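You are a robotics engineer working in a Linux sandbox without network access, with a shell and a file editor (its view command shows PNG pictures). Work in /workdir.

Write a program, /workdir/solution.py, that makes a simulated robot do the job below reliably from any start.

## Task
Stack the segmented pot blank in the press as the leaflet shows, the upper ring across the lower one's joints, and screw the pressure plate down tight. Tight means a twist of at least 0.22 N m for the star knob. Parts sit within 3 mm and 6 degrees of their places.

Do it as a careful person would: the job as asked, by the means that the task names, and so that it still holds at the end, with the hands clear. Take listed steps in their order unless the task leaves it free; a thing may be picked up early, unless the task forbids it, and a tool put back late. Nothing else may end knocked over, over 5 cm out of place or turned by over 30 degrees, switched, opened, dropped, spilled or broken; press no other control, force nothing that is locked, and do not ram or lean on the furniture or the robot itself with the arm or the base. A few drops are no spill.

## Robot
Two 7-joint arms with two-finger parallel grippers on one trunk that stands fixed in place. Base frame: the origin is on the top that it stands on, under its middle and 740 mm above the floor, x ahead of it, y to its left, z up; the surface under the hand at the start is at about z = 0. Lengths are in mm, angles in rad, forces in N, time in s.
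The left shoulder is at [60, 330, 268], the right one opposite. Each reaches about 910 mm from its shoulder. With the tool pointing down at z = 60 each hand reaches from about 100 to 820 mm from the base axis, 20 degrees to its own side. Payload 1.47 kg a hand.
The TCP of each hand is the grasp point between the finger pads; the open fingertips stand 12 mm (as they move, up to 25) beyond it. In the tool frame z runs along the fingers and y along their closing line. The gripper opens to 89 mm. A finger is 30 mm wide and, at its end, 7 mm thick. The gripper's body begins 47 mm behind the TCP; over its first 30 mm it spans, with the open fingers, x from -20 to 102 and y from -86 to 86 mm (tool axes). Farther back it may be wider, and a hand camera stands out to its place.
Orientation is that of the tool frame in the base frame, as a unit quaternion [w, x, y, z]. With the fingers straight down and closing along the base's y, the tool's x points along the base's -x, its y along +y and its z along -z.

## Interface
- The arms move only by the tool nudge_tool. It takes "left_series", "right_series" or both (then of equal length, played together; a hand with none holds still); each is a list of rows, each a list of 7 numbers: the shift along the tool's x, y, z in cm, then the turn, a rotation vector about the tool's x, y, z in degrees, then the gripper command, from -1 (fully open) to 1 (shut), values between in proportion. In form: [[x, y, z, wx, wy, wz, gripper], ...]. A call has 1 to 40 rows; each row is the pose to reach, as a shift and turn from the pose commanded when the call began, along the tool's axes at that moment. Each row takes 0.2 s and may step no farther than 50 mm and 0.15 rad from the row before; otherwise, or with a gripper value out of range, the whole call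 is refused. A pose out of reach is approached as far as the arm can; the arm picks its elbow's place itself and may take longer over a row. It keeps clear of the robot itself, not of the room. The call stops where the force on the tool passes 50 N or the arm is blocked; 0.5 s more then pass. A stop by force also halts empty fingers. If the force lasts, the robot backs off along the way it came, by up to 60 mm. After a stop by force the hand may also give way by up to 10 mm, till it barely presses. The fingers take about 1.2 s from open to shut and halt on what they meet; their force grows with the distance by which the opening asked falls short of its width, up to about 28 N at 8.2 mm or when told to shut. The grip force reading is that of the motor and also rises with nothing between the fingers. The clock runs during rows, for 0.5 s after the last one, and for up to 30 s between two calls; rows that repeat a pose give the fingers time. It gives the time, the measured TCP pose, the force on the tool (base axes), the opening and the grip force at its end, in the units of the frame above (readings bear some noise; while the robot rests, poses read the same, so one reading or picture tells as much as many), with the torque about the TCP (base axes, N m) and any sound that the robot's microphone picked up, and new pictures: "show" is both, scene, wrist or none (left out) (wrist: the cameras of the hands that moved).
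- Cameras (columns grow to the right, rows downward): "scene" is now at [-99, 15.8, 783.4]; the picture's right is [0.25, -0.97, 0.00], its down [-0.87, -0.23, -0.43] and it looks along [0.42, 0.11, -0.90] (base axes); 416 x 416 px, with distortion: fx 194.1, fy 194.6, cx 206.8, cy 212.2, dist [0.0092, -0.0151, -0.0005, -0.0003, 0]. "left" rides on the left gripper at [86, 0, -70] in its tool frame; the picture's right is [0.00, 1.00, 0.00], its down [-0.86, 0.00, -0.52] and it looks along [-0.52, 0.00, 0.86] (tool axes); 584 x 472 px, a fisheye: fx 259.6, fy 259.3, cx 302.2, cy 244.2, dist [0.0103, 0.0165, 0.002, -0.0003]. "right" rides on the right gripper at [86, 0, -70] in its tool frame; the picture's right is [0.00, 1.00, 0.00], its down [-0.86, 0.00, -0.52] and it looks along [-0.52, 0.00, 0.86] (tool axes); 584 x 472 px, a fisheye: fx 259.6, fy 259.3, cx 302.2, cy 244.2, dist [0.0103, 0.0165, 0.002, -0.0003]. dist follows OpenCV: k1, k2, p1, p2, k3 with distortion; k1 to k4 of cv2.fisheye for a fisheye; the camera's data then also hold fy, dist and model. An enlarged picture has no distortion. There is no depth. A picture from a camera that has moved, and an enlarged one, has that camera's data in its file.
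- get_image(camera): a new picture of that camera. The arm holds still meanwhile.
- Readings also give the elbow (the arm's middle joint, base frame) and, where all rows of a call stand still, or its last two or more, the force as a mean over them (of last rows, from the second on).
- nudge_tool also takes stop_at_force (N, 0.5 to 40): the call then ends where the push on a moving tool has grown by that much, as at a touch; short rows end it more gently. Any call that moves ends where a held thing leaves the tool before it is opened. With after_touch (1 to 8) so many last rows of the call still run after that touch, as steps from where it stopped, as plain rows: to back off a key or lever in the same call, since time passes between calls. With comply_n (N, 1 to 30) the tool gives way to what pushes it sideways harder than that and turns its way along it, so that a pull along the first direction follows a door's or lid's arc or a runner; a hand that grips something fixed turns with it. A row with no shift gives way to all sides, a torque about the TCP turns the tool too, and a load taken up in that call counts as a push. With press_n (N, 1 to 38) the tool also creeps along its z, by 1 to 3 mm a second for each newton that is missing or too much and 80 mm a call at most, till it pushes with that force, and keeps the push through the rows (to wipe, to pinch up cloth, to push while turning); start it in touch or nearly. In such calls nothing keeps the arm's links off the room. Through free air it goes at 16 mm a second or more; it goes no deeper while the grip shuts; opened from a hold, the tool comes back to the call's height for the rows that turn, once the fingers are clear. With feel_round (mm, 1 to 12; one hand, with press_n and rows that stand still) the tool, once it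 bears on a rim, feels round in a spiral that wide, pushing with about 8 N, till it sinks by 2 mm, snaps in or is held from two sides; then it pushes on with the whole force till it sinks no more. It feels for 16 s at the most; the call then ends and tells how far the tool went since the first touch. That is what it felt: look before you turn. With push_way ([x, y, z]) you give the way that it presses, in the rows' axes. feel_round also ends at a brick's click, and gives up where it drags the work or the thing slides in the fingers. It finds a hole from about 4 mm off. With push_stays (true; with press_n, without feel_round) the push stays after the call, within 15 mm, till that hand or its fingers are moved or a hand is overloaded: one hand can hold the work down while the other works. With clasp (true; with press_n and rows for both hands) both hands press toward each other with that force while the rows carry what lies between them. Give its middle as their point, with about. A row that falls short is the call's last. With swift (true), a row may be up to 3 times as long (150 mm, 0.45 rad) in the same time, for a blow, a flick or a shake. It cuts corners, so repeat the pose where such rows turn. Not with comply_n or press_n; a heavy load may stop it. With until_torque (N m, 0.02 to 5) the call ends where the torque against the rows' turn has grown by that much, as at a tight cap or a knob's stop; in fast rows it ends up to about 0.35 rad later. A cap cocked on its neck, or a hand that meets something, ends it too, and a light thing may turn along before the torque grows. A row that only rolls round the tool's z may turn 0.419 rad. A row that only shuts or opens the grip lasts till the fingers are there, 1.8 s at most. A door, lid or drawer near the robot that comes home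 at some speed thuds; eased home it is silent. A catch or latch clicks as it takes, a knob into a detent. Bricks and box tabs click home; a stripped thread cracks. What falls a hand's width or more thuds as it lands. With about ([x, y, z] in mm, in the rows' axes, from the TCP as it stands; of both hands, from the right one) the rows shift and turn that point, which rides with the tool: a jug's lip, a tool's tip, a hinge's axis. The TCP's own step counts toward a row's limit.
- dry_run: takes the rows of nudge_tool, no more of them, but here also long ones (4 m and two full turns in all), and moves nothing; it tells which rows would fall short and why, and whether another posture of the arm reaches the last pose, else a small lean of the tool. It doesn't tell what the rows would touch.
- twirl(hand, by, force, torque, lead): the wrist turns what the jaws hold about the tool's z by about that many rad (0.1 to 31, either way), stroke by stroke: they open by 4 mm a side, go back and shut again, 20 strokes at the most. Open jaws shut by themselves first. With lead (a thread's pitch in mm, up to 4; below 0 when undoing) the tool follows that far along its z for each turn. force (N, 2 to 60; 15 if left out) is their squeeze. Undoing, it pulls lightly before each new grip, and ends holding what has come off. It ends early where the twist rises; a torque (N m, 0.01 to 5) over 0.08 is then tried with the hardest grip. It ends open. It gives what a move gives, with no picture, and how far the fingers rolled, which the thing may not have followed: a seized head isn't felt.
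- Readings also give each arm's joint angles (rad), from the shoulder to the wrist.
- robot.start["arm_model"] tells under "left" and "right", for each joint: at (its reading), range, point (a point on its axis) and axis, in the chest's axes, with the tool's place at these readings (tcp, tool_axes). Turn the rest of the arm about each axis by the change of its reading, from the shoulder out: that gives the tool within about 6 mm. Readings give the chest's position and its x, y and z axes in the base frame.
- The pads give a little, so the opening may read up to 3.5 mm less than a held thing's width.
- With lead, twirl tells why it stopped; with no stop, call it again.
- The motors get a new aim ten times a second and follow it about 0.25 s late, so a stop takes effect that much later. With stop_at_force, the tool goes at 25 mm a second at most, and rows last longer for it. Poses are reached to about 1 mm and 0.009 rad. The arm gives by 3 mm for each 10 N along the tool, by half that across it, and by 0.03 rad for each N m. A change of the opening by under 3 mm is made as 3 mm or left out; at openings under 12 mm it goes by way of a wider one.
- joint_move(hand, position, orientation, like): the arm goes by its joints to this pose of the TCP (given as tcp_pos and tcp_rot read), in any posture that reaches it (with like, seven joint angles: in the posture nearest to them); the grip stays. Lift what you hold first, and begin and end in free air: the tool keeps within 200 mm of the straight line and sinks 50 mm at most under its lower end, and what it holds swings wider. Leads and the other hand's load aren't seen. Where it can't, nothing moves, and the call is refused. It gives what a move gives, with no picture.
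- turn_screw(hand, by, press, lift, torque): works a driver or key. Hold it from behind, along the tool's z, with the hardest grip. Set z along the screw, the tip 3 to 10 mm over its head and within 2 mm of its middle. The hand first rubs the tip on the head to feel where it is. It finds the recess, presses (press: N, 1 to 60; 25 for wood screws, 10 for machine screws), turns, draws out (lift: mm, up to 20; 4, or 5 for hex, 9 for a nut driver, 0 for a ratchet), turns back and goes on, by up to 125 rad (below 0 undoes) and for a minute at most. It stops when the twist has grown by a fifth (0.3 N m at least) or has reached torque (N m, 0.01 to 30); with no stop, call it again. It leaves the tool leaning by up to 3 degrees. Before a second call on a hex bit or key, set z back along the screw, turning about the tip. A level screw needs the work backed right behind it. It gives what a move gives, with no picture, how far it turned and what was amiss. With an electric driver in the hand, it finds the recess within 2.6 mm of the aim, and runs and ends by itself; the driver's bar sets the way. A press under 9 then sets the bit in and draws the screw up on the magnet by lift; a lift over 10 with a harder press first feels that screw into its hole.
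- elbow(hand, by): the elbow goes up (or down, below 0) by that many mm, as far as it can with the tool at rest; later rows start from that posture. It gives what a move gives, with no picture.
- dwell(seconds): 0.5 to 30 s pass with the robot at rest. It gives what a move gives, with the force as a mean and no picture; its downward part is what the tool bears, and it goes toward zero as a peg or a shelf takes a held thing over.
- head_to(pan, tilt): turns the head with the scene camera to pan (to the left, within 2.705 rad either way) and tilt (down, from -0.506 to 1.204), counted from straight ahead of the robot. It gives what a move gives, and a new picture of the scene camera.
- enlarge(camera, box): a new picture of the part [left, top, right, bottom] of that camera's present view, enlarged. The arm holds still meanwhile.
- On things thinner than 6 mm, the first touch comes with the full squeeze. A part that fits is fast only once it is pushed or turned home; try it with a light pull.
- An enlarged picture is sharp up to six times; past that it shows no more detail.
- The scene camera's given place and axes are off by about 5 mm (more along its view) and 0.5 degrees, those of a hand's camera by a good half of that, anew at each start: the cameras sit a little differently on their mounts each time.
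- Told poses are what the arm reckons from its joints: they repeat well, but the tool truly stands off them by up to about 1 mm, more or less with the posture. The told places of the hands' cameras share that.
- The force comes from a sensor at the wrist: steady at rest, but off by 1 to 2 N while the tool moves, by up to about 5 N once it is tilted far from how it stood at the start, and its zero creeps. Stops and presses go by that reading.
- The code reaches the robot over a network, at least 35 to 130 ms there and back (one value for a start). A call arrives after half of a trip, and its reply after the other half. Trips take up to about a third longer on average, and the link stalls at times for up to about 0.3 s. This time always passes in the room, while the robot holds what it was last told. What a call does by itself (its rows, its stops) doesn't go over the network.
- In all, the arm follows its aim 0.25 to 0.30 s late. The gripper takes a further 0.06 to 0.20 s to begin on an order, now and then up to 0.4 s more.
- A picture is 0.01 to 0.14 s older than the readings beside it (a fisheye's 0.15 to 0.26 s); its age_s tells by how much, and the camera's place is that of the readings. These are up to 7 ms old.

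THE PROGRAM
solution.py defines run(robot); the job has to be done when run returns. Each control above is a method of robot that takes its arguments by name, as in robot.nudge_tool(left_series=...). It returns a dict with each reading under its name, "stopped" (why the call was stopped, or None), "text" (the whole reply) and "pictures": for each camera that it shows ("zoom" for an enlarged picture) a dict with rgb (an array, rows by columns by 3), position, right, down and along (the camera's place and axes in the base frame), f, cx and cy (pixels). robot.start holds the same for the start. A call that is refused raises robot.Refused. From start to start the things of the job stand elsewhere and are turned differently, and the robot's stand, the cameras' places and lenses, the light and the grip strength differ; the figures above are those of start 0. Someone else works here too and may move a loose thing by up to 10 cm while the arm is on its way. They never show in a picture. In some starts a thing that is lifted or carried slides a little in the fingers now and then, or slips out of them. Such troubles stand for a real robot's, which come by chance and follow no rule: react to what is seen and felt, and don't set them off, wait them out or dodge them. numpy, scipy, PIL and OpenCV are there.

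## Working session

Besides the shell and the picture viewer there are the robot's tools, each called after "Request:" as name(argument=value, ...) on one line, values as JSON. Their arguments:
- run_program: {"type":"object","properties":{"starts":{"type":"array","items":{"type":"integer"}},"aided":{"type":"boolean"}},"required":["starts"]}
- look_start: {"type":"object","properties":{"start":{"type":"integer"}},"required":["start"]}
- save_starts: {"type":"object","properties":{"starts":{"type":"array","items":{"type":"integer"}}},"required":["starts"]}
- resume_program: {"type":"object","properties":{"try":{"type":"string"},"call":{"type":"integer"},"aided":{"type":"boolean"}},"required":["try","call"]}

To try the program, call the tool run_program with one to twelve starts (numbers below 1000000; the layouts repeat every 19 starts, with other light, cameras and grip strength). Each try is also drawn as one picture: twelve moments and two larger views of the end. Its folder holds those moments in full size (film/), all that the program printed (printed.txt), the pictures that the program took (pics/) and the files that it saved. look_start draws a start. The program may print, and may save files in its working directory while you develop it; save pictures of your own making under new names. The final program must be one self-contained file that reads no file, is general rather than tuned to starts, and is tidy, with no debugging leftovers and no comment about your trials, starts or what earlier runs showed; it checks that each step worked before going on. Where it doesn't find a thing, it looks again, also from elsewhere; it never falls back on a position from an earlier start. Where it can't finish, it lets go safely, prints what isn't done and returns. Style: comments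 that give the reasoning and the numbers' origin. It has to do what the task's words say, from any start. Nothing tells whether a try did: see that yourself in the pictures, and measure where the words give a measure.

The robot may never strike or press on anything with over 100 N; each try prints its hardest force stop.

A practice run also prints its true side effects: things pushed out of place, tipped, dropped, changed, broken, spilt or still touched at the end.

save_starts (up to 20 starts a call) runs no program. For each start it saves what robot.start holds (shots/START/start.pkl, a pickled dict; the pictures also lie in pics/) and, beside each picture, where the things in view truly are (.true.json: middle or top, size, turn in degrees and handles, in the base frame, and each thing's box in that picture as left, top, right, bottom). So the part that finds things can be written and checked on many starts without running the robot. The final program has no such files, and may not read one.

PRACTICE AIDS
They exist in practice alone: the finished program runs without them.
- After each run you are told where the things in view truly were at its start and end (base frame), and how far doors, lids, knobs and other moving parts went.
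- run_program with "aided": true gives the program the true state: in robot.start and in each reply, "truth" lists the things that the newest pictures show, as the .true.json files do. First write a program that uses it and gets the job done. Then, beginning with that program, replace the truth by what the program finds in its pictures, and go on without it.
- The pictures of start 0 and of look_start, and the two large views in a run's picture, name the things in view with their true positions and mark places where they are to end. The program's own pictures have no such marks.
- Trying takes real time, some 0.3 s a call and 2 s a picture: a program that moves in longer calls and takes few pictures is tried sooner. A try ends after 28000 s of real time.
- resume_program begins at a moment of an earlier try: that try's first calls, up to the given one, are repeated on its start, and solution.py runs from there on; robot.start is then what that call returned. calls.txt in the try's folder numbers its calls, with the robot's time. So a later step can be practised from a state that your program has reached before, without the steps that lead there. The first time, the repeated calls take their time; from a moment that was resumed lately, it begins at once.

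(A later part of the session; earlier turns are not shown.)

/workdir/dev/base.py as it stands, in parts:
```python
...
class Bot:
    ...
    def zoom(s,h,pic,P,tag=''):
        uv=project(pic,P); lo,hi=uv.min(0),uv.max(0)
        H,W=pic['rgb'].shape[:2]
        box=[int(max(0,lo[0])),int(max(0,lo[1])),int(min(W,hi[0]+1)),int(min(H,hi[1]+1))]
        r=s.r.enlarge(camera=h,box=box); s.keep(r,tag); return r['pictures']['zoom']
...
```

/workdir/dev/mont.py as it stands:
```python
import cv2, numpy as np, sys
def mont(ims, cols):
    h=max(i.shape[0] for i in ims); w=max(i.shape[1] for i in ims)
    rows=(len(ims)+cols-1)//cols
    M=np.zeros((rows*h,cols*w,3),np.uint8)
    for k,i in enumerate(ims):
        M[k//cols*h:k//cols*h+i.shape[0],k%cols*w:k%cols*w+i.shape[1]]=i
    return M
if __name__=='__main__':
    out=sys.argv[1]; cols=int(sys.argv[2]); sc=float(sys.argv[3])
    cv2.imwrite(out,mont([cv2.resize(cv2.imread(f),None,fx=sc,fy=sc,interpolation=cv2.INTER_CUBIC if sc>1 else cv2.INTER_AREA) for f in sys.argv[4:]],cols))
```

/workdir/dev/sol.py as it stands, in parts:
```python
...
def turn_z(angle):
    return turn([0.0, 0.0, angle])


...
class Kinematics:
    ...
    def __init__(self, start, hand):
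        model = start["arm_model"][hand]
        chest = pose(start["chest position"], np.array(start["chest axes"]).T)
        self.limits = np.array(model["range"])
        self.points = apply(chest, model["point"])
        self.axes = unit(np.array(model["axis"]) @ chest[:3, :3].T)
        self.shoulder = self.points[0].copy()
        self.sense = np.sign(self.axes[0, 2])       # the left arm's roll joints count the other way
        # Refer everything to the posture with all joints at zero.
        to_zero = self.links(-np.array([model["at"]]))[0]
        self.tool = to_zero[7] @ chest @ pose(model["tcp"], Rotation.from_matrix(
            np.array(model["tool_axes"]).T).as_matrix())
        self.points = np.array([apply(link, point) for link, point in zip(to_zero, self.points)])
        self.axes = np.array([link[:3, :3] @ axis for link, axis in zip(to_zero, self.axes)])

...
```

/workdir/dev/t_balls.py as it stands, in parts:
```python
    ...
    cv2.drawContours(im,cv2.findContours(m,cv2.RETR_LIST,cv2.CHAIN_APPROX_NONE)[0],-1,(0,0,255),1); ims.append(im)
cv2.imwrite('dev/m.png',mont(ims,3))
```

Request:
run_program(starts=[1,3,4,5,6,7,8,9,10], aided=true)

```text
start 1: the program ran to its end; ended at 33 s after 15 calls; force stops 0; side effects: none; picture: runs/010_start1/film.png
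truly, at the start (base frame, mm): walnut segment middle [467.0, 184.0, 11.0], turned 23.0 degrees; walnut segment middle [364.0, -112.0, 11.0], turned 70.0 degrees; maple segment middle [386.0, 495.0, 11.0], turned 80.0 degrees; maple segment middle [103.0, -137.0, 11.0], turned 112.0 degrees; padauk segment middle [442.0, -202.0, 11.0], turned 48.0 degrees; padauk segment middle [349.0, 382.0, 11.0], turned 55.0 degrees; walnut segment middle [291.0, -137.0, 11.0], turned -106.0 degrees; walnut segment middle [208.0, -90.0, 11.0], turned 37.0 degrees; maple segment middle [197.0, 251.0, 11.0], turned -16.0 degrees; maple segment middle [285.0, -249.0, 11.0], turned 141.0 degrees; padauk segment middle [350.0, 189.0, 11.0], turned -86.0 degrees; padauk segment middle [196.0, 26.0, 11.0], turned -147.0 degrees; pressure plate middle [410.0, -415.0, 16.0], turned 76.0 degrees; star knob middle [183.0, 350.0, 12.0], turned -66.0 degrees; leaflet middle [620.0, 52.0, 133.0], turned -90.0 degrees
truly, at the end (base frame, mm): walnut segment middle [467.0, 184.0, 11.0], turned 23.0 degrees; walnut segment middle [364.0, -112.0, 11.0], turned 70.0 degrees; maple segment middle [386.0, 495.0, 11.0], turned 80.0 degrees; maple segment middle [103.0, -137.0, 11.0], turned 112.0 degrees; padauk segment middle [442.0, -202.0, 11.0], turned 48.0 degrees; padauk segment middle [349.0, 382.0, 11.0], turned 55.0 degrees; walnut segment middle [291.0, -137.0, 11.0], turned -106.0 degrees; walnut segment middle [208.0, -90.0, 11.0], turned 37.0 degrees; maple segment middle [197.0, 251.0, 11.0], turned -16.0 degrees; maple segment middle [285.0, -249.0, 11.0], turned 141.0 degrees; padauk segment middle [350.0, 189.0, 11.0], turned -86.0 degrees; padauk segment middle [196.0, 26.0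, 11.0], turned -147.0 degrees; pressure plate middle [410.0, -415.0, 16.0], turned 76.0 degrees; star knob middle [183.0, 350.0, 12.0], turned -66.0 degrees; cork guard middle [275.0, 685.0, 12.0], turned 90.0 degrees; cork guard middle [275.0, 740.0, 12.0], turned 90.0 degrees

start 3: the program ran to its end; ended at 34 s after 15 calls; force stops 0; side effects: none; picture: runs/010_start3/film.png
truly, at the start (base frame, mm): walnut segment middle [146.0, 537.0, 11.0], turned -54.0 degrees; walnut segment middle [169.0, -235.0, 11.0], turned 35.0 degrees; maple segment middle [464.0, 286.0, 11.0], turned 75.0 degrees; maple segment middle [301.0, 16.0, 11.0], turned -48.0 degrees; padauk segment middle [127.0, 120.0, 11.0], turned -177.0 degrees; padauk segment middle [405.0, 618.0, 11.0], turned -155.0 degrees; walnut segment middle [191.0, -69.0, 11.0], turned -19.0 degrees; walnut segment middle [383.0, -24.0, 11.0], turned 45.0 degrees; maple segment middle [425.0, 404.0, 11.0], turned 78.0 degrees; maple segment middle [181.0, 55.0, 11.0], turned -144.0 degrees; padauk segment middle [181.0, 393.0, 11.0], turned 35.0 degrees; padauk segment middle [169.0, 267.0, 11.0], turned -168.0 degrees; pressure plate middle [418.0, -227.0, 16.0], turned -70.0 degrees; star knob middle [303.0, 455.0, 12.0], turned -53.0 degrees; leaflet middle [621.0, 212.0, 133.0], turned -92.0 degrees
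truly, at the end (base frame, mm): walnut segment middle [146.0, 537.0, 11.0], turned -54.0 degrees; walnut segment middle [169.0, -235.0, 11.0], turned 35.0 degrees; maple segment middle [464.0, 286.0, 11.0], turned 75.0 degrees; maple segment middle [301.0, 16.0, 11.0], turned -48.0 degrees; padauk segment middle [127.0, 120.0, 11.0], turned -177.0 degrees; padauk segment middle [405.0, 618.0, 11.0], turned -155.0 degrees; walnut segment middle [191.0, -69.0, 11.0], turned -19.0 degrees; walnut segment middle [383.0, -24.0, 11.0], turned 45.0 degrees; maple segment middle [425.0, 404.0, 11.0], turned 78.0 degrees; maple segment middle [181.0, 55.0, 11.0], turned -144.0 degrees; padauk segment middle [181.0, 393.0, 11.0], turned 35.0 degrees; padauk segment middle [169.0, 267.0, 11.0], turned -168.0 degrees; pressure plate middle [418.0, -227.0, 16.0], turned -70.0 degrees; star knob middle [303.0, 455.0, 12.0], turned -53.0 degrees; cork guard middle [275.0, 835.0, 12.0], turned 90.0 degrees; cork guard middle [275.0, 890.0, 12.0], turned 90.0 degrees

start 4: the program ran to its end; ended at 33 s after 14 calls; force stops 0; side effects: none; picture: runs/010_start4/film.png
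truly, at the start (base frame, mm): walnut segment middle [522.0, 453.0, 11.0], turned -128.0 degrees; walnut segment middle [200.0, -13.0, 11.0], turned 22.0 degrees; maple segment middle [121.0, 417.0, 11.0], turned 158.0 degrees; maple segment middle [174.0, -135.0, 11.0], turned 75.0 degrees; padauk segment middle [151.0, 87.0, 11.0], turned 21.0 degrees; padauk segment middle [367.0, 302.0, 11.0], turned -100.0 degrees; walnut segment middle [276.0, -217.0, 11.0], turned -16.0 degrees; walnut segment middle [449.0, -169.0, 11.0], turned -146.0 degrees; maple segment middle [280.0, 408.0, 11.0], turned 153.0 degrees; maple segment middle [388.0, -82.0, 11.0], turned -28.0 degrees; padauk segment middle [484.0, 201.0, 11.0], turned -80.0 degrees; padauk segment middle [200.0, 191.0, 11.0], turned 74.0 degrees; pressure plate middle [340.0, -369.0, 16.0], turned -72.0 degrees; star knob middle [400.0, 460.0, 12.0], turned -157.0 degrees; leaflet middle [625.0, 74.0, 133.0], turned -88.0 degrees
truly, at the end (base frame, mm): walnut segment middle [522.0, 453.0, 11.0], turned -128.0 degrees; walnut segment middle [200.0, -13.0, 11.0], turned 22.0 degrees; maple segment middle [121.0, 417.0, 11.0], turned 158.0 degrees; maple segment middle [174.0, -135.0, 11.0], turned 75.0 degrees; padauk segment middle [151.0, 87.0, 11.0], turned 21.0 degrees; padauk segment middle [367.0, 302.0, 11.0], turned -100.0 degrees; walnut segment middle [276.0, -217.0, 11.0], turned -16.0 degrees; walnut segment middle [449.0, -169.0, 11.0], turned -146.0 degrees; maple segment middle [280.0, 408.0, 11.0], turned 153.0 degrees; maple segment middle [388.0, -82.0, 11.0], turned -28.0 degrees; padauk segment middle [484.0, 201.0, 11.0], turned -80.0 degrees; padauk segment middle [200.0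, 191.0, 11.0], turned 74.0 degrees; pressure plate middle [340.0, -369.0, 16.0], turned -72.0 degrees; star knob middle [400.0, 460.0, 12.0], turned -157.0 degrees; cork guard middle [275.0, 735.0, 12.0], turned 90.0 degrees; cork guard middle [275.0, 790.0, 12.0], turned 90.0 degrees

start 5: the program ran to its end; ended at 35 s after 15 calls; force stops 0; side effects: none; picture: runs/010_start5/film.png
truly, at the start (base frame, mm): walnut segment middle [200.0, 358.0, 11.0], turned 149.0 degrees; walnut segment middle [129.0, -160.0, 11.0], turned 132.0 degrees; maple segment middle [273.0, 533.0, 11.0], turned -142.0 degrees; maple segment middle [193.0, -75.0, 11.0], turned 164.0 degrees; padauk segment middle [293.0, -38.0, 11.0], turned -71.0 degrees; padauk segment middle [444.0, 386.0, 11.0], turned -139.0 degrees; walnut segment middle [395.0, -88.0, 11.0], turned 82.0 degrees; walnut segment middle [458.0, 19.0, 11.0], turned -42.0 degrees; maple segment middle [437.0, 630.0, 11.0], turned 92.0 degrees; maple segment middle [200.0, 198.0, 11.0], turned 81.0 degrees; padauk segment middle [426.0, 498.0, 11.0], turned -167.0 degrees; padauk segment middle [280.0, 465.0, 11.0], turned 177.0 degrees; pressure plate middle [382.0, -220.0, 16.0], turned 94.0 degrees; star knob middle [341.0, 384.0, 12.0], turned 81.0 degrees; leaflet middle [624.0, 190.0, 133.0], turned -90.0 degrees
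truly, at the end (base frame, mm): walnut segment middle [200.0, 358.0, 11.0], turned 149.0 degrees; walnut segment middle [129.0, -160.0, 11.0], turned 132.0 degrees; maple segment middle [273.0, 533.0, 11.0], turned -142.0 degrees; maple segment middle [193.0, -75.0, 11.0], turned 164.0 degrees; padauk segment middle [293.0, -38.0, 11.0], turned -71.0 degrees; padauk segment middle [444.0, 386.0, 11.0], turned -139.0 degrees; walnut segment middle [395.0, -88.0, 11.0], turned 82.0 degrees; walnut segment middle [458.0, 19.0, 11.0], turned -42.0 degrees; maple segment middle [437.0, 630.0, 11.0], turned 92.0 degrees; maple segment middle [200.0, 198.0, 11.0], turned 81.0 degrees; padauk segment middle [426.0, 498.0, 11.0], turned -167.0 degrees; padauk segment middle [280.0, 465.0, 11.0], turned 177.0 degrees; pressure plate middle [382.0, -220.0, 16.0], turned 94.0 degrees; star knob middle [341.0, 384.0, 12.0], turned 81.0 degrees; cork guard middle [275.0, 835.0, 12.0], turned 90.0 degrees; cork guard middle [275.0, 890.0, 12.0], turned 90.0 degrees

start 6: the program ran to its end; ended at 33 s after 15 calls; force stops 0; side effects: none; picture: runs/010_start6/film.png
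truly, at the start (base frame, mm): walnut segment middle [466.0, -77.0, 11.0], turned 83.0 degrees; walnut segment middle [155.0, -96.0, 11.0], turned 59.0 degrees; maple segment middle [376.0, 178.0, 11.0], turned -6.0 degrees; maple segment middle [422.0, -222.0, 11.0], turned -6.0 degrees; padauk segment middle [365.0, -313.0, 11.0], turned 155.0 degrees; padauk segment middle [366.0, -130.0, 11.0], turned -45.0 degrees; walnut segment middle [195.0, -14.0, 11.0], turned -154.0 degrees; walnut segment middle [65.0, -162.0, 11.0], turned 90.0 degrees; maple segment middle [281.0, 430.0, 11.0], turned -21.0 degrees; maple segment middle [289.0, -214.0, 11.0], turned -119.0 degrees; padauk segment middle [149.0, 69.0, 11.0], turned -21.0 degrees; padauk segment middle [557.0, 271.0, 11.0], turned -95.0 degrees; pressure plate middle [271.0, -455.0, 16.0], turned -121.0 degrees; star knob middle [301.0, 242.0, 12.0], turned 12.0 degrees; leaflet middle [628.0, -34.0, 133.0], turned -91.0 degrees
truly, at the end (base frame, mm): walnut segment middle [466.0, -77.0, 11.0], turned 83.0 degrees; walnut segment middle [155.0, -96.0, 11.0], turned 59.0 degrees; maple segment middle [376.0, 178.0, 11.0], turned -6.0 degrees; maple segment middle [422.0, -222.0, 11.0], turned -6.0 degrees; padauk segment middle [365.0, -313.0, 11.0], turned 155.0 degrees; padauk segment middle [366.0, -130.0, 11.0], turned -45.0 degrees; walnut segment middle [195.0, -14.0, 11.0], turned -154.0 degrees; walnut segment middle [65.0, -162.0, 11.0], turned 90.0 degrees; maple segment middle [281.0, 430.0, 11.0], turned -21.0 degrees; maple segment middle [289.0, -214.0, 11.0], turned -119.0 degrees; padauk segment middle [149.0, 69.0, 11.0], turned -21.0 degrees; padauk segment middle [557.0,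 271.0, 11.0], turned -95.0 degrees; pressure plate middle [271.0, -455.0, 16.0], turned -121.0 degrees; star knob middle [301.0, 242.0, 12.0], turned 12.0 degrees; cork guard middle [275.0, 690.0, 12.0], turned 90.0 degrees; cork guard middle [275.0, 745.0, 12.0], turned 90.0 degrees

start 7: the program ran to its end; ended at 36 s after 15 calls; force stops 0; side effects: none; picture: runs/010_start7/film.png
truly, at the start (base frame, mm): walnut segment middle [308.0, 428.0, 11.0], turned 87.0 degrees; walnut segment middle [441.0, -5.0, 11.0], turned -53.0 degrees; maple segment middle [487.0, 562.0, 11.0], turned 35.0 degrees; maple segment middle [302.0, 20.0, 11.0], turned 45.0 degrees; padauk segment middle [471.0, 232.0, 11.0], turned 133.0 degrees; padauk segment middle [196.0, 81.0, 11.0], turned 56.0 degrees; walnut segment middle [305.0, -70.0, 11.0], turned 119.0 degrees; walnut segment middle [72.0, 85.0, 11.0], turned 56.0 degrees; maple segment middle [300.0, 586.0, 11.0], turned 66.0 degrees; maple segment middle [340.0, -272.0, 11.0], turned 92.0 degrees; padauk segment middle [149.0, 173.0, 11.0], turned 122.0 degrees; padauk segment middle [373.0, 378.0, 11.0], turned 84.0 degrees; pressure plate middle [539.0, -146.0, 16.0], turned 71.0 degrees; star knob middle [512.0, 444.0, 12.0], turned -29.0 degrees; leaflet middle [617.0, 173.0, 133.0], turned -90.0 degrees
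truly, at the end (base frame, mm): walnut segment middle [308.0, 428.0, 11.0], turned 87.0 degrees; walnut segment middle [441.0, -5.0, 11.0], turned -53.0 degrees; maple segment middle [487.0, 562.0, 11.0], turned 35.0 degrees; maple segment middle [302.0, 20.0, 11.0], turned 45.0 degrees; padauk segment middle [471.0, 232.0, 11.0], turned 133.0 degrees; padauk segment middle [196.0, 81.0, 11.0], turned 56.0 degrees; walnut segment middle [305.0, -70.0, 11.0], turned 119.0 degrees; walnut segment middle [72.0, 85.0, 11.0], turned 56.0 degrees; maple segment middle [300.0, 586.0, 11.0], turned 66.0 degrees; maple segment middle [340.0, -272.0, 11.0], turned 92.0 degrees; padauk segment middle [149.0, 173.0, 11.0], turned 122.0 degrees; padauk segment middle [373.0, 378.0, 11.0], turned 84.0 degrees; pressure plate middle [539.0, -146.0, 16.0], turned 71.0 degrees; star knob middle [512.0, 444.0, 12.0], turned -29.0 degrees; cork guard middle [275.0, 835.0, 12.0], turned 90.0 degrees; cork guard middle [275.0, 890.0, 12.0], turned 90.0 degrees

start 8: the program ran to its end; ended at 35 s after 14 calls; force stops 0; side effects: none; picture: runs/010_start8/film.png
truly, at the start (base frame, mm): walnut segment middle [478.0, 433.0, 11.0], turned -73.0 degrees; walnut segment middle [519.0, -169.0, 11.0], turned 126.0 degrees; maple segment middle [208.0, 172.0, 11.0], turned -145.0 degrees; maple segment middle [190.0, -19.0, 11.0], turned -136.0 degrees; padauk segment middle [347.0, -79.0, 11.0], turned 81.0 degrees; padauk segment middle [393.0, 435.0, 11.0], turned 25.0 degrees; walnut segment middle [206.0, -181.0, 11.0], turned -149.0 degrees; walnut segment middle [420.0, -270.0, 11.0], turned -25.0 degrees; maple segment middle [292.0, 284.0,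 11.0], turned 54.0 degrees; maple segment middle [436.0, -103.0, 11.0], turned -76.0 degrees; padauk segment middle [180.0, 295.0, 11.0], turned -75.0 degrees; padauk segment middle [433.0, 253.0, 11.0], turned 18.0 degrees; pressure plate middle [279.0, -344.0, 16.0], turned -151.0 degrees; star knob middle [279.0, 446.0, 12.0], turned -25.0 degrees; leaflet middle [613.0, 161.0, 133.0], turned -92.0 degrees
truly, at the end (base frame, mm): walnut segment middle [478.0, 433.0, 11.0], turned -73.0 degrees; walnut segment middle [519.0, -169.0, 11.0], turned 126.0 degrees; maple segment middle [208.0, 172.0, 11.0], turned -145.0 degrees; maple segment middle [190.0, -19.0, 11.0], turned -136.0 degrees; padauk segment middle [347.0, -79.0, 11.0], turned 81.0 degrees; padauk segment middle [393.0, 435.0, 11.0], turned 25.0 degrees; walnut segment middle [206.0, -181.0, 11.0], turned -149.0 degrees; walnut segment middle [420.0, -270.0, 11.0], turned -25.0 degrees; maple segment middle [292.0, 284.0, 11.0], turned 54.0 degrees; maple segment middle [436.0, -103.0, 11.0], turned -76.0 degrees; padauk segment middle [180.0, 295.0, 11.0], turned -75.0 degrees; padauk segment middle [433.0, 253.0, 11.0], turned 18.0 degrees; pressure plate middle [279.0, -344.0, 16.0], turned -151.0 degrees; star knob middle [279.0, 446.0, 12.0], turned -25.0 degrees; cork guard middle [275.0, 735.0, 12.0], turned 90.0 degrees; cork guard middle [275.0, 790.0, 12.0], turned 90.0 degrees

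start 9: the program ran to its end; ended at 35 s after 15 calls; force stops 0; side effects: none; picture: runs/010_start9/film.png
truly, at the start (base frame, mm): walnut segment middle [477.0, 344.0, 11.0], turned 102.0 degrees; walnut segment middle [252.0, -25.0, 11.0], turned -5.0 degrees; maple segment middle [185.0, 304.0, 11.0], turned 126.0 degrees; maple segment middle [468.0, -214.0, 11.0], turned 62.0 degrees; padauk segment middle [305.0, 321.0, 11.0], turned 49.0 degrees; padauk segment middle [224.0, 406.0, 11.0], turned -15.0 degrees; walnut segment middle [140.0, 207.0, 11.0], turned 140.0 degrees; walnut segment middle [548.0, 2.0, 11.0], turned -175.0 degrees; maple segment middle [313.0, 474.0, 11.0], turned -20.0 degrees; maple segment middle [137.0, 40.0, 11.0], turned 92.0 degrees; padauk segment middle [303.0, 661.0, 11.0], turned 106.0 degrees; padauk segment middle [392.0, 390.0, 11.0], turned 89.0 degrees; pressure plate middle [266.0, -287.0, 16.0], turned 176.0 degrees; star knob middle [129.0, 575.0, 12.0], turned -93.0 degrees; leaflet middle [614.0, 277.0, 133.0], turned -88.0 degrees
truly, at the end (base frame, mm): walnut segment middle [477.0, 344.0, 11.0], turned 102.0 degrees; walnut segment middle [252.0, -25.0, 11.0], turned -5.0 degrees; maple segment middle [185.0, 304.0, 11.0], turned 126.0 degrees; maple segment middle [468.0, -214.0, 11.0], turned 62.0 degrees; padauk segment middle [305.0, 321.0, 11.0], turned 49.0 degrees; padauk segment middle [224.0, 406.0, 11.0], turned -15.0 degrees; walnut segment middle [140.0, 207.0, 11.0], turned 140.0 degrees; walnut segment middle [548.0, 2.0, 11.0], turned -175.0 degrees; maple segment middle [313.0, 474.0, 11.0], turned -20.0 degrees; maple segment middle [137.0, 40.0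, 11.0], turned 92.0 degrees; padauk segment middle [303.0, 661.0, 11.0], turned 106.0 degrees; padauk segment middle [392.0, 390.0, 11.0], turned 89.0 degrees; pressure plate middle [266.0, -287.0, 16.0], turned 176.0 degrees; star knob middle [129.0, 575.0, 12.0], turned -93.0 degrees; cork guard middle [275.0, 835.0, 12.0], turned 90.0 degrees; cork guard middle [275.0, 890.0, 12.0], turned 90.0 degrees

start 10: the program ran to its end; ended at 32 s after 14 calls; force stops 0; side effects: none; picture: runs/010_start10/film.png
truly, at the start (base frame, mm): walnut segment middle [480.0, 137.0, 11.0], turned -86.0 degrees; walnut segment middle [421.0, -273.0, 11.0], turned -118.0 degrees; maple segment middle [126.0, 16.0, 11.0], turned 62.0 degrees; maple segment middle [486.0, -271.0, 11.0], turned 104.0 degrees; padauk segment middle [245.0, -188.0, 11.0], turned -144.0 degrees; padauk segment middle [351.0, 180.0, 11.0], turned -165.0 degrees; walnut segment middle [158.0, -111.0, 11.0], turned 48.0 degrees; walnut segment middle [461.0, -170.0, 11.0], turned 72.0 degrees; maple segment middle [381.0, 325.0, 11.0], turned -65.0 degrees; maple segment middle [252.0, -328.0, 11.0], turned 169.0 degrees; padauk segment middle [65.0, 201.0, 11.0], turned -129.0 degrees; padauk segment middle [294.0, 124.0, 11.0], turned -171.0 degrees; pressure plate middle [415.0, -415.0, 16.0], turned -157.0 degrees; star knob middle [143.0, 398.0, 12.0], turned 105.0 degrees; leaflet middle [628.0, 15.0, 133.0], turned -93.0 degrees
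truly, at the end (base frame, mm): walnut segment middle [480.0, 137.0, 11.0], turned -86.0 degrees; walnut segment middle [421.0, -273.0, 11.0], turned -118.0 degrees; maple segment middle [126.0, 16.0, 11.0], turned 62.0 degrees; maple segment middle [486.0, -271.0, 11.0], turned 104.0 degrees; padauk segment middle [245.0, -188.0, 11.0], turned -144.0 degrees; padauk segment middle [351.0, 180.0, 11.0], turned -165.0 degrees; walnut segment middle [158.0, -111.0, 11.0], turned 48.0 degrees; walnut segment middle [461.0, -170.0, 11.0], turned 72.0 degrees; maple segment middle [381.0, 325.0, 11.0], turned -65.0 degrees; maple segment middle [252.0, -328.0, 11.0], turned 169.0 degrees; padauk segment middle [65.0, 201.0, 11.0], turned -129.0 degrees; padauk segment middle [294.0, 124.0, 11.0], turned -171.0 degrees; pressure plate middle [415.0, -415.0, 16.0], turned -157.0 degrees; star knob middle [143.0, 398.0, 12.0], turned 105.0 degrees; cork guard middle [275.0, 690.0, 12.0], turned 90.0 degrees; cork guard middle [275.0, 745.0, 12.0], turned 90.0 degrees
```

Request:
run_program(starts=[11,12,13,14,15,16,17,18], aided=true)

```text
start 11: the program ran to its end; ended at 32 s after 14 calls; force stops 0; side effects: none; picture: runs/011_start11/film.png
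truly, at the start (base frame, mm): walnut segment middle [210.0, 103.0, 11.0], turned 99.0 degrees; walnut segment middle [330.0, -280.0, 11.0], turned -81.0 degrees; maple segment middle [504.0, 250.0, 11.0], turned 135.0 degrees; maple segment middle [18.0, -221.0, 11.0], turned -109.0 degrees; padauk segment middle [159.0, -248.0, 11.0], turned -105.0 degrees; padauk segment middle [474.0, 55.0, 11.0], turned -96.0 degrees; walnut segment middle [206.0, 15.0, 11.0], turned -94.0 degrees; walnut segment middle [466.0, -280.0, 11.0], turned -121.0 degrees; maple segment middle [162.0, 192.0, 11.0], turned 88.0 degrees; maple segment middle [319.0, -450.0, 11.0], turned 22.0 degrees; padauk segment middle [330.0, 159.0, 11.0], turned 150.0 degrees; padauk segment middle [336.0, 28.0, 11.0], turned 5.0 degrees; pressure plate middle [299.0, -617.0, 16.0], turned -97.0 degrees; star knob middle [329.0, 282.0, 12.0], turned -169.0 degrees; leaflet middle [629.0, -184.0, 133.0], turned -89.0 degrees
truly, at the end (base frame, mm): walnut segment middle [210.0, 103.0, 11.0], turned 99.0 degrees; walnut segment middle [330.0, -280.0, 11.0], turned -81.0 degrees; maple segment middle [504.0, 250.0, 11.0], turned 135.0 degrees; maple segment middle [18.0, -221.0, 11.0], turned -109.0 degrees; padauk segment middle [159.0, -248.0, 11.0], turned -105.0 degrees; padauk segment middle [474.0, 55.0, 11.0], turned -96.0 degrees; walnut segment middle [206.0, 15.0, 11.0], turned -94.0 degrees; walnut segment middle [466.0, -280.0, 11.0], turned -121.0 degrees; maple segment middle [162.0, 192.0, 11.0], turned 88.0 degrees; maple segment middle [319.0, -450.0, 11.0], turned 22.0 degrees; padauk segment middle [330.0, 159.0, 11.0], turned 150.0 degrees; padauk segment middle [336.0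, 28.0, 11.0], turned 5.0 degrees; pressure plate middle [299.0, -617.0, 16.0], turned -97.0 degrees; star knob middle [329.0, 282.0, 12.0], turned -169.0 degrees; cork guard middle [275.0, 645.0, 12.0], turned 90.0 degrees; cork guard middle [275.0, 590.0, 12.0], turned 90.0 degrees

start 12: the program ran to its end; ended at 33 s after 15 calls; force stops 0; side effects: none; picture: runs/011_start12/film.png
truly, at the start (base frame, mm): walnut segment middle [163.0, 263.0, 11.0], turned 10.0 degrees; walnut segment middle [434.0, -184.0, 11.0], turned -54.0 degrees; maple segment middle [214.0, 126.0, 11.0], turned -88.0 degrees; maple segment middle [276.0, -340.0, 11.0], turned -70.0 degrees; padauk segment middle [300.0, -239.0, 11.0], turned -7.0 degrees; padauk segment middle [421.0, 157.0, 11.0], turned 130.0 degrees; walnut segment middle [268.0, -147.0, 11.0], turned 119.0 degrees; walnut segment middle [190.0, -266.0, 11.0], turned 55.0 degrees; maple segment middle [311.0, 142.0, 11.0], turned 59.0 degrees; maple segment middle [135.0, 2.0, 11.0], turned -122.0 degrees; padauk segment middle [79.0, 114.0, 11.0], turned 33.0 degrees; padauk segment middle [293.0, 417.0, 11.0], turned -172.0 degrees; pressure plate middle [456.0, -439.0, 16.0], turned -109.0 degrees; star knob middle [372.0, 270.0, 12.0], turned 74.0 degrees; leaflet middle [621.0, -79.0, 133.0], turned -92.0 degrees
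truly, at the end (base frame, mm): walnut segment middle [163.0, 263.0, 11.0], turned 10.0 degrees; walnut segment middle [434.0, -184.0, 11.0], turned -54.0 degrees; maple segment middle [214.0, 126.0, 11.0], turned -88.0 degrees; maple segment middle [276.0, -340.0, 11.0], turned -70.0 degrees; padauk segment middle [300.0, -239.0, 11.0], turned -7.0 degrees; padauk segment middle [421.0, 157.0, 11.0], turned 130.0 degrees; walnut segment middle [268.0, -147.0, 11.0], turned 119.0 degrees; walnut segment middle [190.0, -266.0, 11.0], turned 55.0 degrees; maple segment middle [311.0, 142.0, 11.0], turned 59.0 degrees; maple segment middle [135.0, 2.0, 11.0], turned -122.0 degrees; padauk segment middle [79.0, 114.0, 11.0], turned 33.0 degrees; padauk segment middle [293.0, 417.0, 11.0], turned -172.0 degrees; pressure plate middle [456.0, -439.0, 16.0], turned -109.0 degrees; star knob middle [372.0, 270.0, 12.0], turned 74.0 degrees; cork guard middle [275.0, 690.0, 12.0], turned 90.0 degrees; cork guard middle [275.0, 745.0, 12.0], turned 90.0 degrees

start 13: the program ran to its end; ended at 33 s after 14 calls; force stops 0; side effects: none; picture: runs/011_start13/film.png
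truly, at the start (base frame, mm): walnut segment middle [220.0, 170.0, 11.0], turned -151.0 degrees; walnut segment middle [76.0, -196.0, 11.0], turned -149.0 degrees; maple segment middle [177.0, 398.0, 11.0], turned 67.0 degrees; maple segment middle [17.0, -105.0, 11.0], turned -115.0 degrees; padauk segment middle [352.0, -199.0, 11.0], turned 33.0 degrees; padauk segment middle [116.0, 189.0, 11.0], turned -122.0 degrees; walnut segment middle [144.0, -113.0, 11.0], turned -71.0 degrees; walnut segment middle [347.0, -115.0, 11.0], turned 67.0 degrees; maple segment middle [346.0, 301.0, 11.0], turned -178.0 degrees; maple segment middle [375.0, 217.0, 11.0], turned -104.0 degrees; padauk segment middle [437.0, 297.0, 11.0], turned 83.0 degrees; padauk segment middle [139.0, 10.0, 11.0], turned 8.0 degrees; pressure plate middle [270.0, -444.0, 16.0], turned -36.0 degrees; star knob middle [431.0, 515.0, 12.0], turned -123.0 degrees; leaflet middle [555.0, 2.0, 133.0], turned -90.0 degrees
truly, at the end (base frame, mm): walnut segment middle [220.0, 170.0, 11.0], turned -151.0 degrees; walnut segment middle [76.0, -196.0, 11.0], turned -149.0 degrees; maple segment middle [177.0, 398.0, 11.0], turned 67.0 degrees; maple segment middle [17.0, -105.0, 11.0], turned -115.0 degrees; padauk segment middle [352.0, -199.0, 11.0], turned 33.0 degrees; padauk segment middle [116.0, 189.0, 11.0], turned -122.0 degrees; walnut segment middle [144.0, -113.0, 11.0], turned -71.0 degrees; walnut segment middle [347.0, -115.0, 11.0], turned 67.0 degrees; maple segment middle [346.0, 301.0, 11.0], turned -178.0 degrees; maple segment middle [375.0, 217.0, 11.0], turned -104.0 degrees; padauk segment middle [437.0, 297.0, 11.0], turned 83.0 degrees; padauk segment middle [139.0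, 10.0, 11.0], turned 8.0 degrees; pressure plate middle [270.0, -444.0, 16.0], turned -36.0 degrees; star knob middle [431.0, 515.0, 12.0], turned -123.0 degrees; cork guard middle [225.0, 685.0, 12.0], turned 90.0 degrees; cork guard middle [225.0, 740.0, 12.0], turned 90.0 degrees

start 14: the program ran to its end; ended at 33 s after 14 calls; force stops 0; side effects: none; picture: runs/011_start14/film.png
truly, at the start (base frame, mm): walnut segment middle [363.0, 400.0, 11.0], turned -105.0 degrees; walnut segment middle [193.0, -333.0, 11.0], turned -9.0 degrees; maple segment middle [441.0, 477.0, 11.0], turned -166.0 degrees; maple segment middle [383.0, -249.0, 11.0], turned 4.0 degrees; padauk segment middle [134.0, -225.0, 11.0], turned 64.0 degrees; padauk segment middle [170.0, 243.0, 11.0], turned -142.0 degrees; walnut segment middle [288.0, -231.0, 11.0], turned 53.0 degrees; walnut segment middle [238.0, -124.0, 11.0], turned -60.0 degrees; maple segment middle [242.0, 245.0, 11.0], turned -90.0 degrees; maple segment middle [118.0, 38.0, 11.0], turned 128.0 degrees; padauk segment middle [254.0, 335.0, 11.0], turned -164.0 degrees; padauk segment middle [337.0, 195.0, 11.0], turned -71.0 degrees; pressure plate middle [449.0, -390.0, 16.0], turned 119.0 degrees; star knob middle [32.0, 239.0, 12.0], turned 13.0 degrees; leaflet middle [543.0, 81.0, 133.0], turned -89.0 degrees
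truly, at the end (base frame, mm): walnut segment middle [363.0, 400.0, 11.0], turned -105.0 degrees; walnut segment middle [193.0, -333.0, 11.0], turned -9.0 degrees; maple segment middle [441.0, 477.0, 11.0], turned -166.0 degrees; maple segment middle [383.0, -249.0, 11.0], turned 4.0 degrees; padauk segment middle [134.0, -225.0, 11.0], turned 64.0 degrees; padauk segment middle [170.0, 243.0, 11.0], turned -142.0 degrees; walnut segment middle [288.0, -231.0, 11.0], turned 53.0 degrees; walnut segment middle [238.0, -124.0, 11.0], turned -60.0 degrees; maple segment middle [242.0, 245.0, 11.0], turned -90.0 degrees; maple segment middle [118.0, 38.0, 11.0], turned 128.0 degrees; padauk segment middle [254.0, 335.0, 11.0], turned -164.0 degrees; padauk segment middle [337.0, 195.0, 11.0], turned -71.0 degrees; pressure plate middle [449.0, -390.0, 16.0], turned 119.0 degrees; star knob middle [32.0, 239.0, 12.0], turned 13.0 degrees; cork guard middle [225.0, 685.0, 12.0], turned 90.0 degrees; cork guard middle [225.0, 740.0, 12.0], turned 90.0 degrees

start 15: the program ran to its end; ended at 35 s after 14 calls; force stops 0; side effects: none; picture: runs/011_start15/film.png
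truly, at the start (base frame, mm): walnut segment middle [412.0, 389.0, 11.0], turned -94.0 degrees; walnut segment middle [247.0, -81.0, 11.0], turned -106.0 degrees; maple segment middle [126.0, 170.0, 11.0], turned -142.0 degrees; maple segment middle [159.0, -274.0, 11.0], turned 13.0 degrees; padauk segment middle [560.0, -184.0, 11.0], turned -78.0 degrees; padauk segment middle [352.0, 234.0, 11.0], turned 55.0 degrees; walnut segment middle [427.0, -89.0, 11.0], turned -150.0 degrees; walnut segment middle [175.0, -9.0, 11.0], turned 132.0 degrees; maple segment middle [204.0, 257.0, 11.0], turned 113.0 degrees; maple segment middle [323.0, -88.0, 11.0], turned -46.0 degrees; padauk segment middle [191.0, 539.0, 11.0], turned 109.0 degrees; padauk segment middle [426.0, 292.0, 11.0], turned 73.0 degrees; pressure plate middle [407.0, -397.0, 16.0], turned 162.0 degrees; star knob middle [313.0, 420.0, 12.0], turned -165.0 degrees; leaflet middle [592.0, 156.0, 133.0], turned -91.0 degrees
truly, at the end (base frame, mm): walnut segment middle [412.0, 389.0, 11.0], turned -94.0 degrees; walnut segment middle [247.0, -81.0, 11.0], turned -106.0 degrees; maple segment middle [126.0, 170.0, 11.0], turned -142.0 degrees; maple segment middle [159.0, -274.0, 11.0], turned 13.0 degrees; padauk segment middle [560.0, -184.0, 11.0], turned -78.0 degrees; padauk segment middle [352.0, 234.0, 11.0], turned 55.0 degrees; walnut segment middle [427.0, -89.0, 11.0], turned -150.0 degrees; walnut segment middle [175.0, -9.0, 11.0], turned 132.0 degrees; maple segment middle [204.0, 257.0, 11.0], turned 113.0 degrees; maple segment middle [323.0, -88.0, 11.0], turned -46.0 degrees; padauk segment middle [191.0, 539.0, 11.0], turned 109.0 degrees; padauk segment middle [426.0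, 292.0, 11.0], turned 73.0 degrees; pressure plate middle [407.0, -397.0, 16.0], turned 162.0 degrees; star knob middle [313.0, 420.0, 12.0], turned -165.0 degrees; cork guard middle [275.0, 735.0, 12.0], turned 90.0 degrees; cork guard middle [275.0, 790.0, 12.0], turned 90.0 degrees

start 16: the program ran to its end; ended at 34 s after 15 calls; force stops 0; side effects: none; picture: runs/011_start16/film.png
truly, at the start (base frame, mm): walnut segment middle [381.0, 544.0, 11.0], turned 19.0 degrees; walnut segment middle [179.0, -33.0, 11.0], turned 156.0 degrees; maple segment middle [183.0, 435.0, 11.0], turned -135.0 degrees; maple segment middle [143.0, -130.0, 11.0], turned -169.0 degrees; padauk segment middle [163.0, 76.0, 11.0], turned 100.0 degrees; padauk segment middle [476.0, 128.0, 11.0], turned -55.0 degrees; walnut segment middle [188.0, 233.0, 11.0], turned -133.0 degrees; walnut segment middle [495.0, -122.0, 11.0], turned 80.0 degrees; maple segment middle [438.0, 470.0, 11.0], turned 122.0 degrees; maple segment middle [385.0, -6.0, 11.0], turned 160.0 degrees; padauk segment middle [291.0, 360.0, 11.0], turned -126.0 degrees; padauk segment middle [359.0, 617.0, 11.0], turned 153.0 degrees; pressure plate middle [397.0, -267.0, 16.0], turned 178.0 degrees; star knob middle [267.0, 627.0, 12.0], turned -179.0 degrees; leaflet middle [628.0, 87.0, 133.0], turned -90.0 degrees
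truly, at the end (base frame, mm): walnut segment middle [381.0, 544.0, 11.0], turned 19.0 degrees; walnut segment middle [179.0, -33.0, 11.0], turned 156.0 degrees; maple segment middle [183.0, 435.0, 11.0], turned -135.0 degrees; maple segment middle [143.0, -130.0, 11.0], turned -169.0 degrees; padauk segment middle [163.0, 76.0, 11.0], turned 100.0 degrees; padauk segment middle [476.0, 128.0, 11.0], turned -55.0 degrees; walnut segment middle [188.0, 233.0, 11.0], turned -133.0 degrees; walnut segment middle [495.0, -122.0, 11.0], turned 80.0 degrees; maple segment middle [438.0, 470.0, 11.0], turned 122.0 degrees; maple segment middle [385.0, -6.0, 11.0], turned 160.0 degrees; padauk segment middle [291.0, 360.0, 11.0], turned -126.0 degrees; padauk segment middle [359.0, 617.0, 11.0], turned 153.0 degrees; pressure plate middle [397.0, -267.0, 16.0], turned 178.0 degrees; star knob middle [267.0, 627.0, 12.0], turned -179.0 degrees; cork guard middle [275.0, 835.0, 12.0], turned 90.0 degrees; cork guard middle [275.0, 890.0, 12.0], turned 90.0 degrees

start 17: the program ran to its end; ended at 34 s after 15 calls; force stops 0; side effects: none; picture: runs/011_start17/film.png
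truly, at the start (base frame, mm): walnut segment middle [386.0, 349.0, 11.0], turned -24.0 degrees; walnut segment middle [374.0, -110.0, 11.0], turned 53.0 degrees; maple segment middle [294.0, 556.0, 11.0], turned 142.0 degrees; maple segment middle [197.0, -142.0, 11.0], turned -131.0 degrees; padauk segment middle [146.0, 81.0, 11.0], turned 38.0 degrees; padauk segment middle [474.0, 18.0, 11.0], turned -115.0 degrees; walnut segment middle [558.0, -301.0, 11.0], turned -1.0 degrees; walnut segment middle [352.0, -26.0, 11.0], turned 13.0 degrees; maple segment middle [131.0, -14.0, 11.0], turned 64.0 degrees; maple segment middle [431.0, -194.0, 11.0], turned 15.0 degrees; padauk segment middle [258.0, 272.0, 11.0], turned -107.0 degrees; padauk segment middle [394.0, 467.0, 11.0], turned -25.0 degrees; pressure plate middle [216.0, -336.0, 16.0], turned 146.0 degrees; star knob middle [324.0, 269.0, 12.0], turned 5.0 degrees; leaflet middle [627.0, 99.0, 133.0], turned -92.0 degrees
truly, at the end (base frame, mm): walnut segment middle [386.0, 349.0, 11.0], turned -24.0 degrees; walnut segment middle [374.0, -110.0, 11.0], turned 53.0 degrees; maple segment middle [294.0, 556.0, 11.0], turned 142.0 degrees; maple segment middle [197.0, -142.0, 11.0], turned -131.0 degrees; padauk segment middle [146.0, 81.0, 11.0], turned 38.0 degrees; padauk segment middle [474.0, 18.0, 11.0], turned -115.0 degrees; walnut segment middle [558.0, -301.0, 11.0], turned -1.0 degrees; walnut segment middle [352.0, -26.0, 11.0], turned 13.0 degrees; maple segment middle [131.0, -14.0, 11.0], turned 64.0 degrees; maple segment middle [431.0, -194.0, 11.0], turned 15.0 degrees; padauk segment middle [258.0, 272.0, 11.0], turned -107.0 degrees; padauk segment middle [394.0, 467.0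, 11.0], turned -25.0 degrees; pressure plate middle [216.0, -336.0, 16.0], turned 146.0 degrees; star knob middle [324.0, 269.0, 12.0], turned 5.0 degrees; cork guard middle [275.0, 735.0, 12.0], turned 90.0 degrees; cork guard middle [275.0, 790.0, 12.0], turned 90.0 degrees

start 18: the program ran to its end; ended at 36 s after 15 calls; force stops 0; side effects: none; picture: runs/011_start18/film.png
truly, at the start (base frame, mm): walnut segment middle [426.0, 363.0, 11.0], turned 49.0 degrees; walnut segment middle [312.0, -98.0, 11.0], turned -163.0 degrees; maple segment middle [356.0, 530.0, 11.0], turned -120.0 degrees; maple segment middle [108.0, -130.0, 11.0], turned 91.0 degrees; padauk segment middle [336.0, 4.0, 11.0], turned -132.0 degrees; padauk segment middle [256.0, 618.0, 11.0], turned -51.0 degrees; walnut segment middle [89.0, 119.0, 11.0], turned -51.0 degrees; walnut segment middle [473.0, -46.0, 11.0], turned 147.0 degrees; maple segment middle [190.0, 514.0, 11.0], turned 125.0 degrees; maple segment middle [570.0, -31.0, 11.0], turned 70.0 degrees; padauk segment middle [486.0, 562.0, 11.0], turned 12.0 degrees; padauk segment middle [176.0, 252.0, 11.0], turned -104.0 degrees; pressure plate middle [392.0, -274.0, 16.0], turned 152.0 degrees; star knob middle [342.0, 424.0, 12.0], turned 102.0 degrees; leaflet middle [602.0, 239.0, 133.0], turned -91.0 degrees
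truly, at the end (base frame, mm): walnut segment middle [426.0, 363.0, 11.0], turned 49.0 degrees; walnut segment middle [312.0, -98.0, 11.0], turned -163.0 degrees; maple segment middle [356.0, 530.0, 11.0], turned -120.0 degrees; maple segment middle [108.0, -130.0, 11.0], turned 91.0 degrees; padauk segment middle [336.0, 4.0, 11.0], turned -132.0 degrees; padauk segment middle [256.0, 618.0, 11.0], turned -51.0 degrees; walnut segment middle [89.0, 119.0, 11.0], turned -51.0 degrees; walnut segment middle [473.0, -46.0, 11.0], turned 147.0 degrees; maple segment middle [190.0, 514.0, 11.0], turned 125.0 degrees; maple segment middle [570.0, -31.0, 11.0], turned 70.0 degrees; padauk segment middle [486.0, 562.0, 11.0], turned 12.0 degrees; padauk segment middle [176.0, 252.0, 11.0], turned -104.0 degrees; pressure plate middle [392.0, -274.0, 16.0], turned 152.0 degrees; star knob middle [342.0, 424.0, 12.0], turned 102.0 degrees; cork guard middle [275.0, 835.0, 12.0], turned 90.0 degrees; cork guard middle [275.0, 890.0, 12.0], turned 90.0 degrees
```

```bash
cd /workdir && cat > dev/data.py <<'EOF'
import glob,json,cv2,numpy as np,pickle,os,re
def survey_dir(s): return [d for d in glob.glob(f'/workdir/runs/0*_start{s}') if int(os.path.basename(d)[:3]) in (9,10,11)][0]
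def load(png):
    j=json.load(open(png[:-4]+'.json')); p={k:(np.array(v) if isinstance(v,list) else v) for k,v in j.items()}
    p['rgb']=cv2.imread(png)[...,::-1].copy(); p['file']=png; return p
def start(s): return pickle.load(open(f'/workdir/shots/{s}/start.pkl','rb'))
def truth(s):
    T={}
    for c in ['scene','left','right']:
        for t in json.load(open(f'/workdir/shots/{s}/pics/000_{c}.true.json'))['things']: T[(t['name'],tuple(t['centre']))]=t
    return list(T.values())
EOF
cat runs/010_start1/pics/003_left.json 2>/dev/null || ls runs/010_start1/pics; echo; python - <<'EOF'
import sys; sys.path.insert(0,'dev')
from data import *
from mont import mont
from sol import *
out=[]
for s in range(19):
    p=load(glob.glob(survey_dir(s)+'/pics/*zoom.png')[0])
    L=[t for t in truth(s) if t['name']=='leaflet'][0]
    c=np.array(L['centre']); a=np.radians(L['yaw']+90)
    u,v=np.meshgrid(np.arange(212,-212,-0.9),np.arange(250,0,-0.9))
    P=np.stack([-96.5+v*np.sin(.47)*0.8,u,v*np.cos(.47)],-1)@turn_z(a).T+[c[0],c[1],0]
    P=np.stack([-96.5+v*.36,u,v*.93],-1)@turn_z(a).T+[c[0],c[1],0]
    q=(P-p['position']); x=q@p['right']/(q@p['along'])*p['f']+p['cx']; y=q@p['down']/(q@p['along'])*p['f']+p['cy']
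    im=cv2.remap(p['rgb'][...,::-1].copy(),x.astype('f'),y.astype('f'),cv2.INTER_CUBIC)
    im=np.clip(im*(200/np.percentile(im,90)),0,255).astype('uint8')
    cv2.putText(im,str(s),(2,20),0,.7,(0,0,255),2)
    out.append(im)
cv2.imwrite('dev/m.png',mont(out,4))
EOF
```

```text
000_left.json
000_left.png
000_right.json
000_right.png
000_scene.json
000_scene.png
005_left.json
005_left.png
007_zoom.json
007_zoom.png
010_left.json
010_left.png
015_right.json
015_right.png
018_right.json
018_right.png
```

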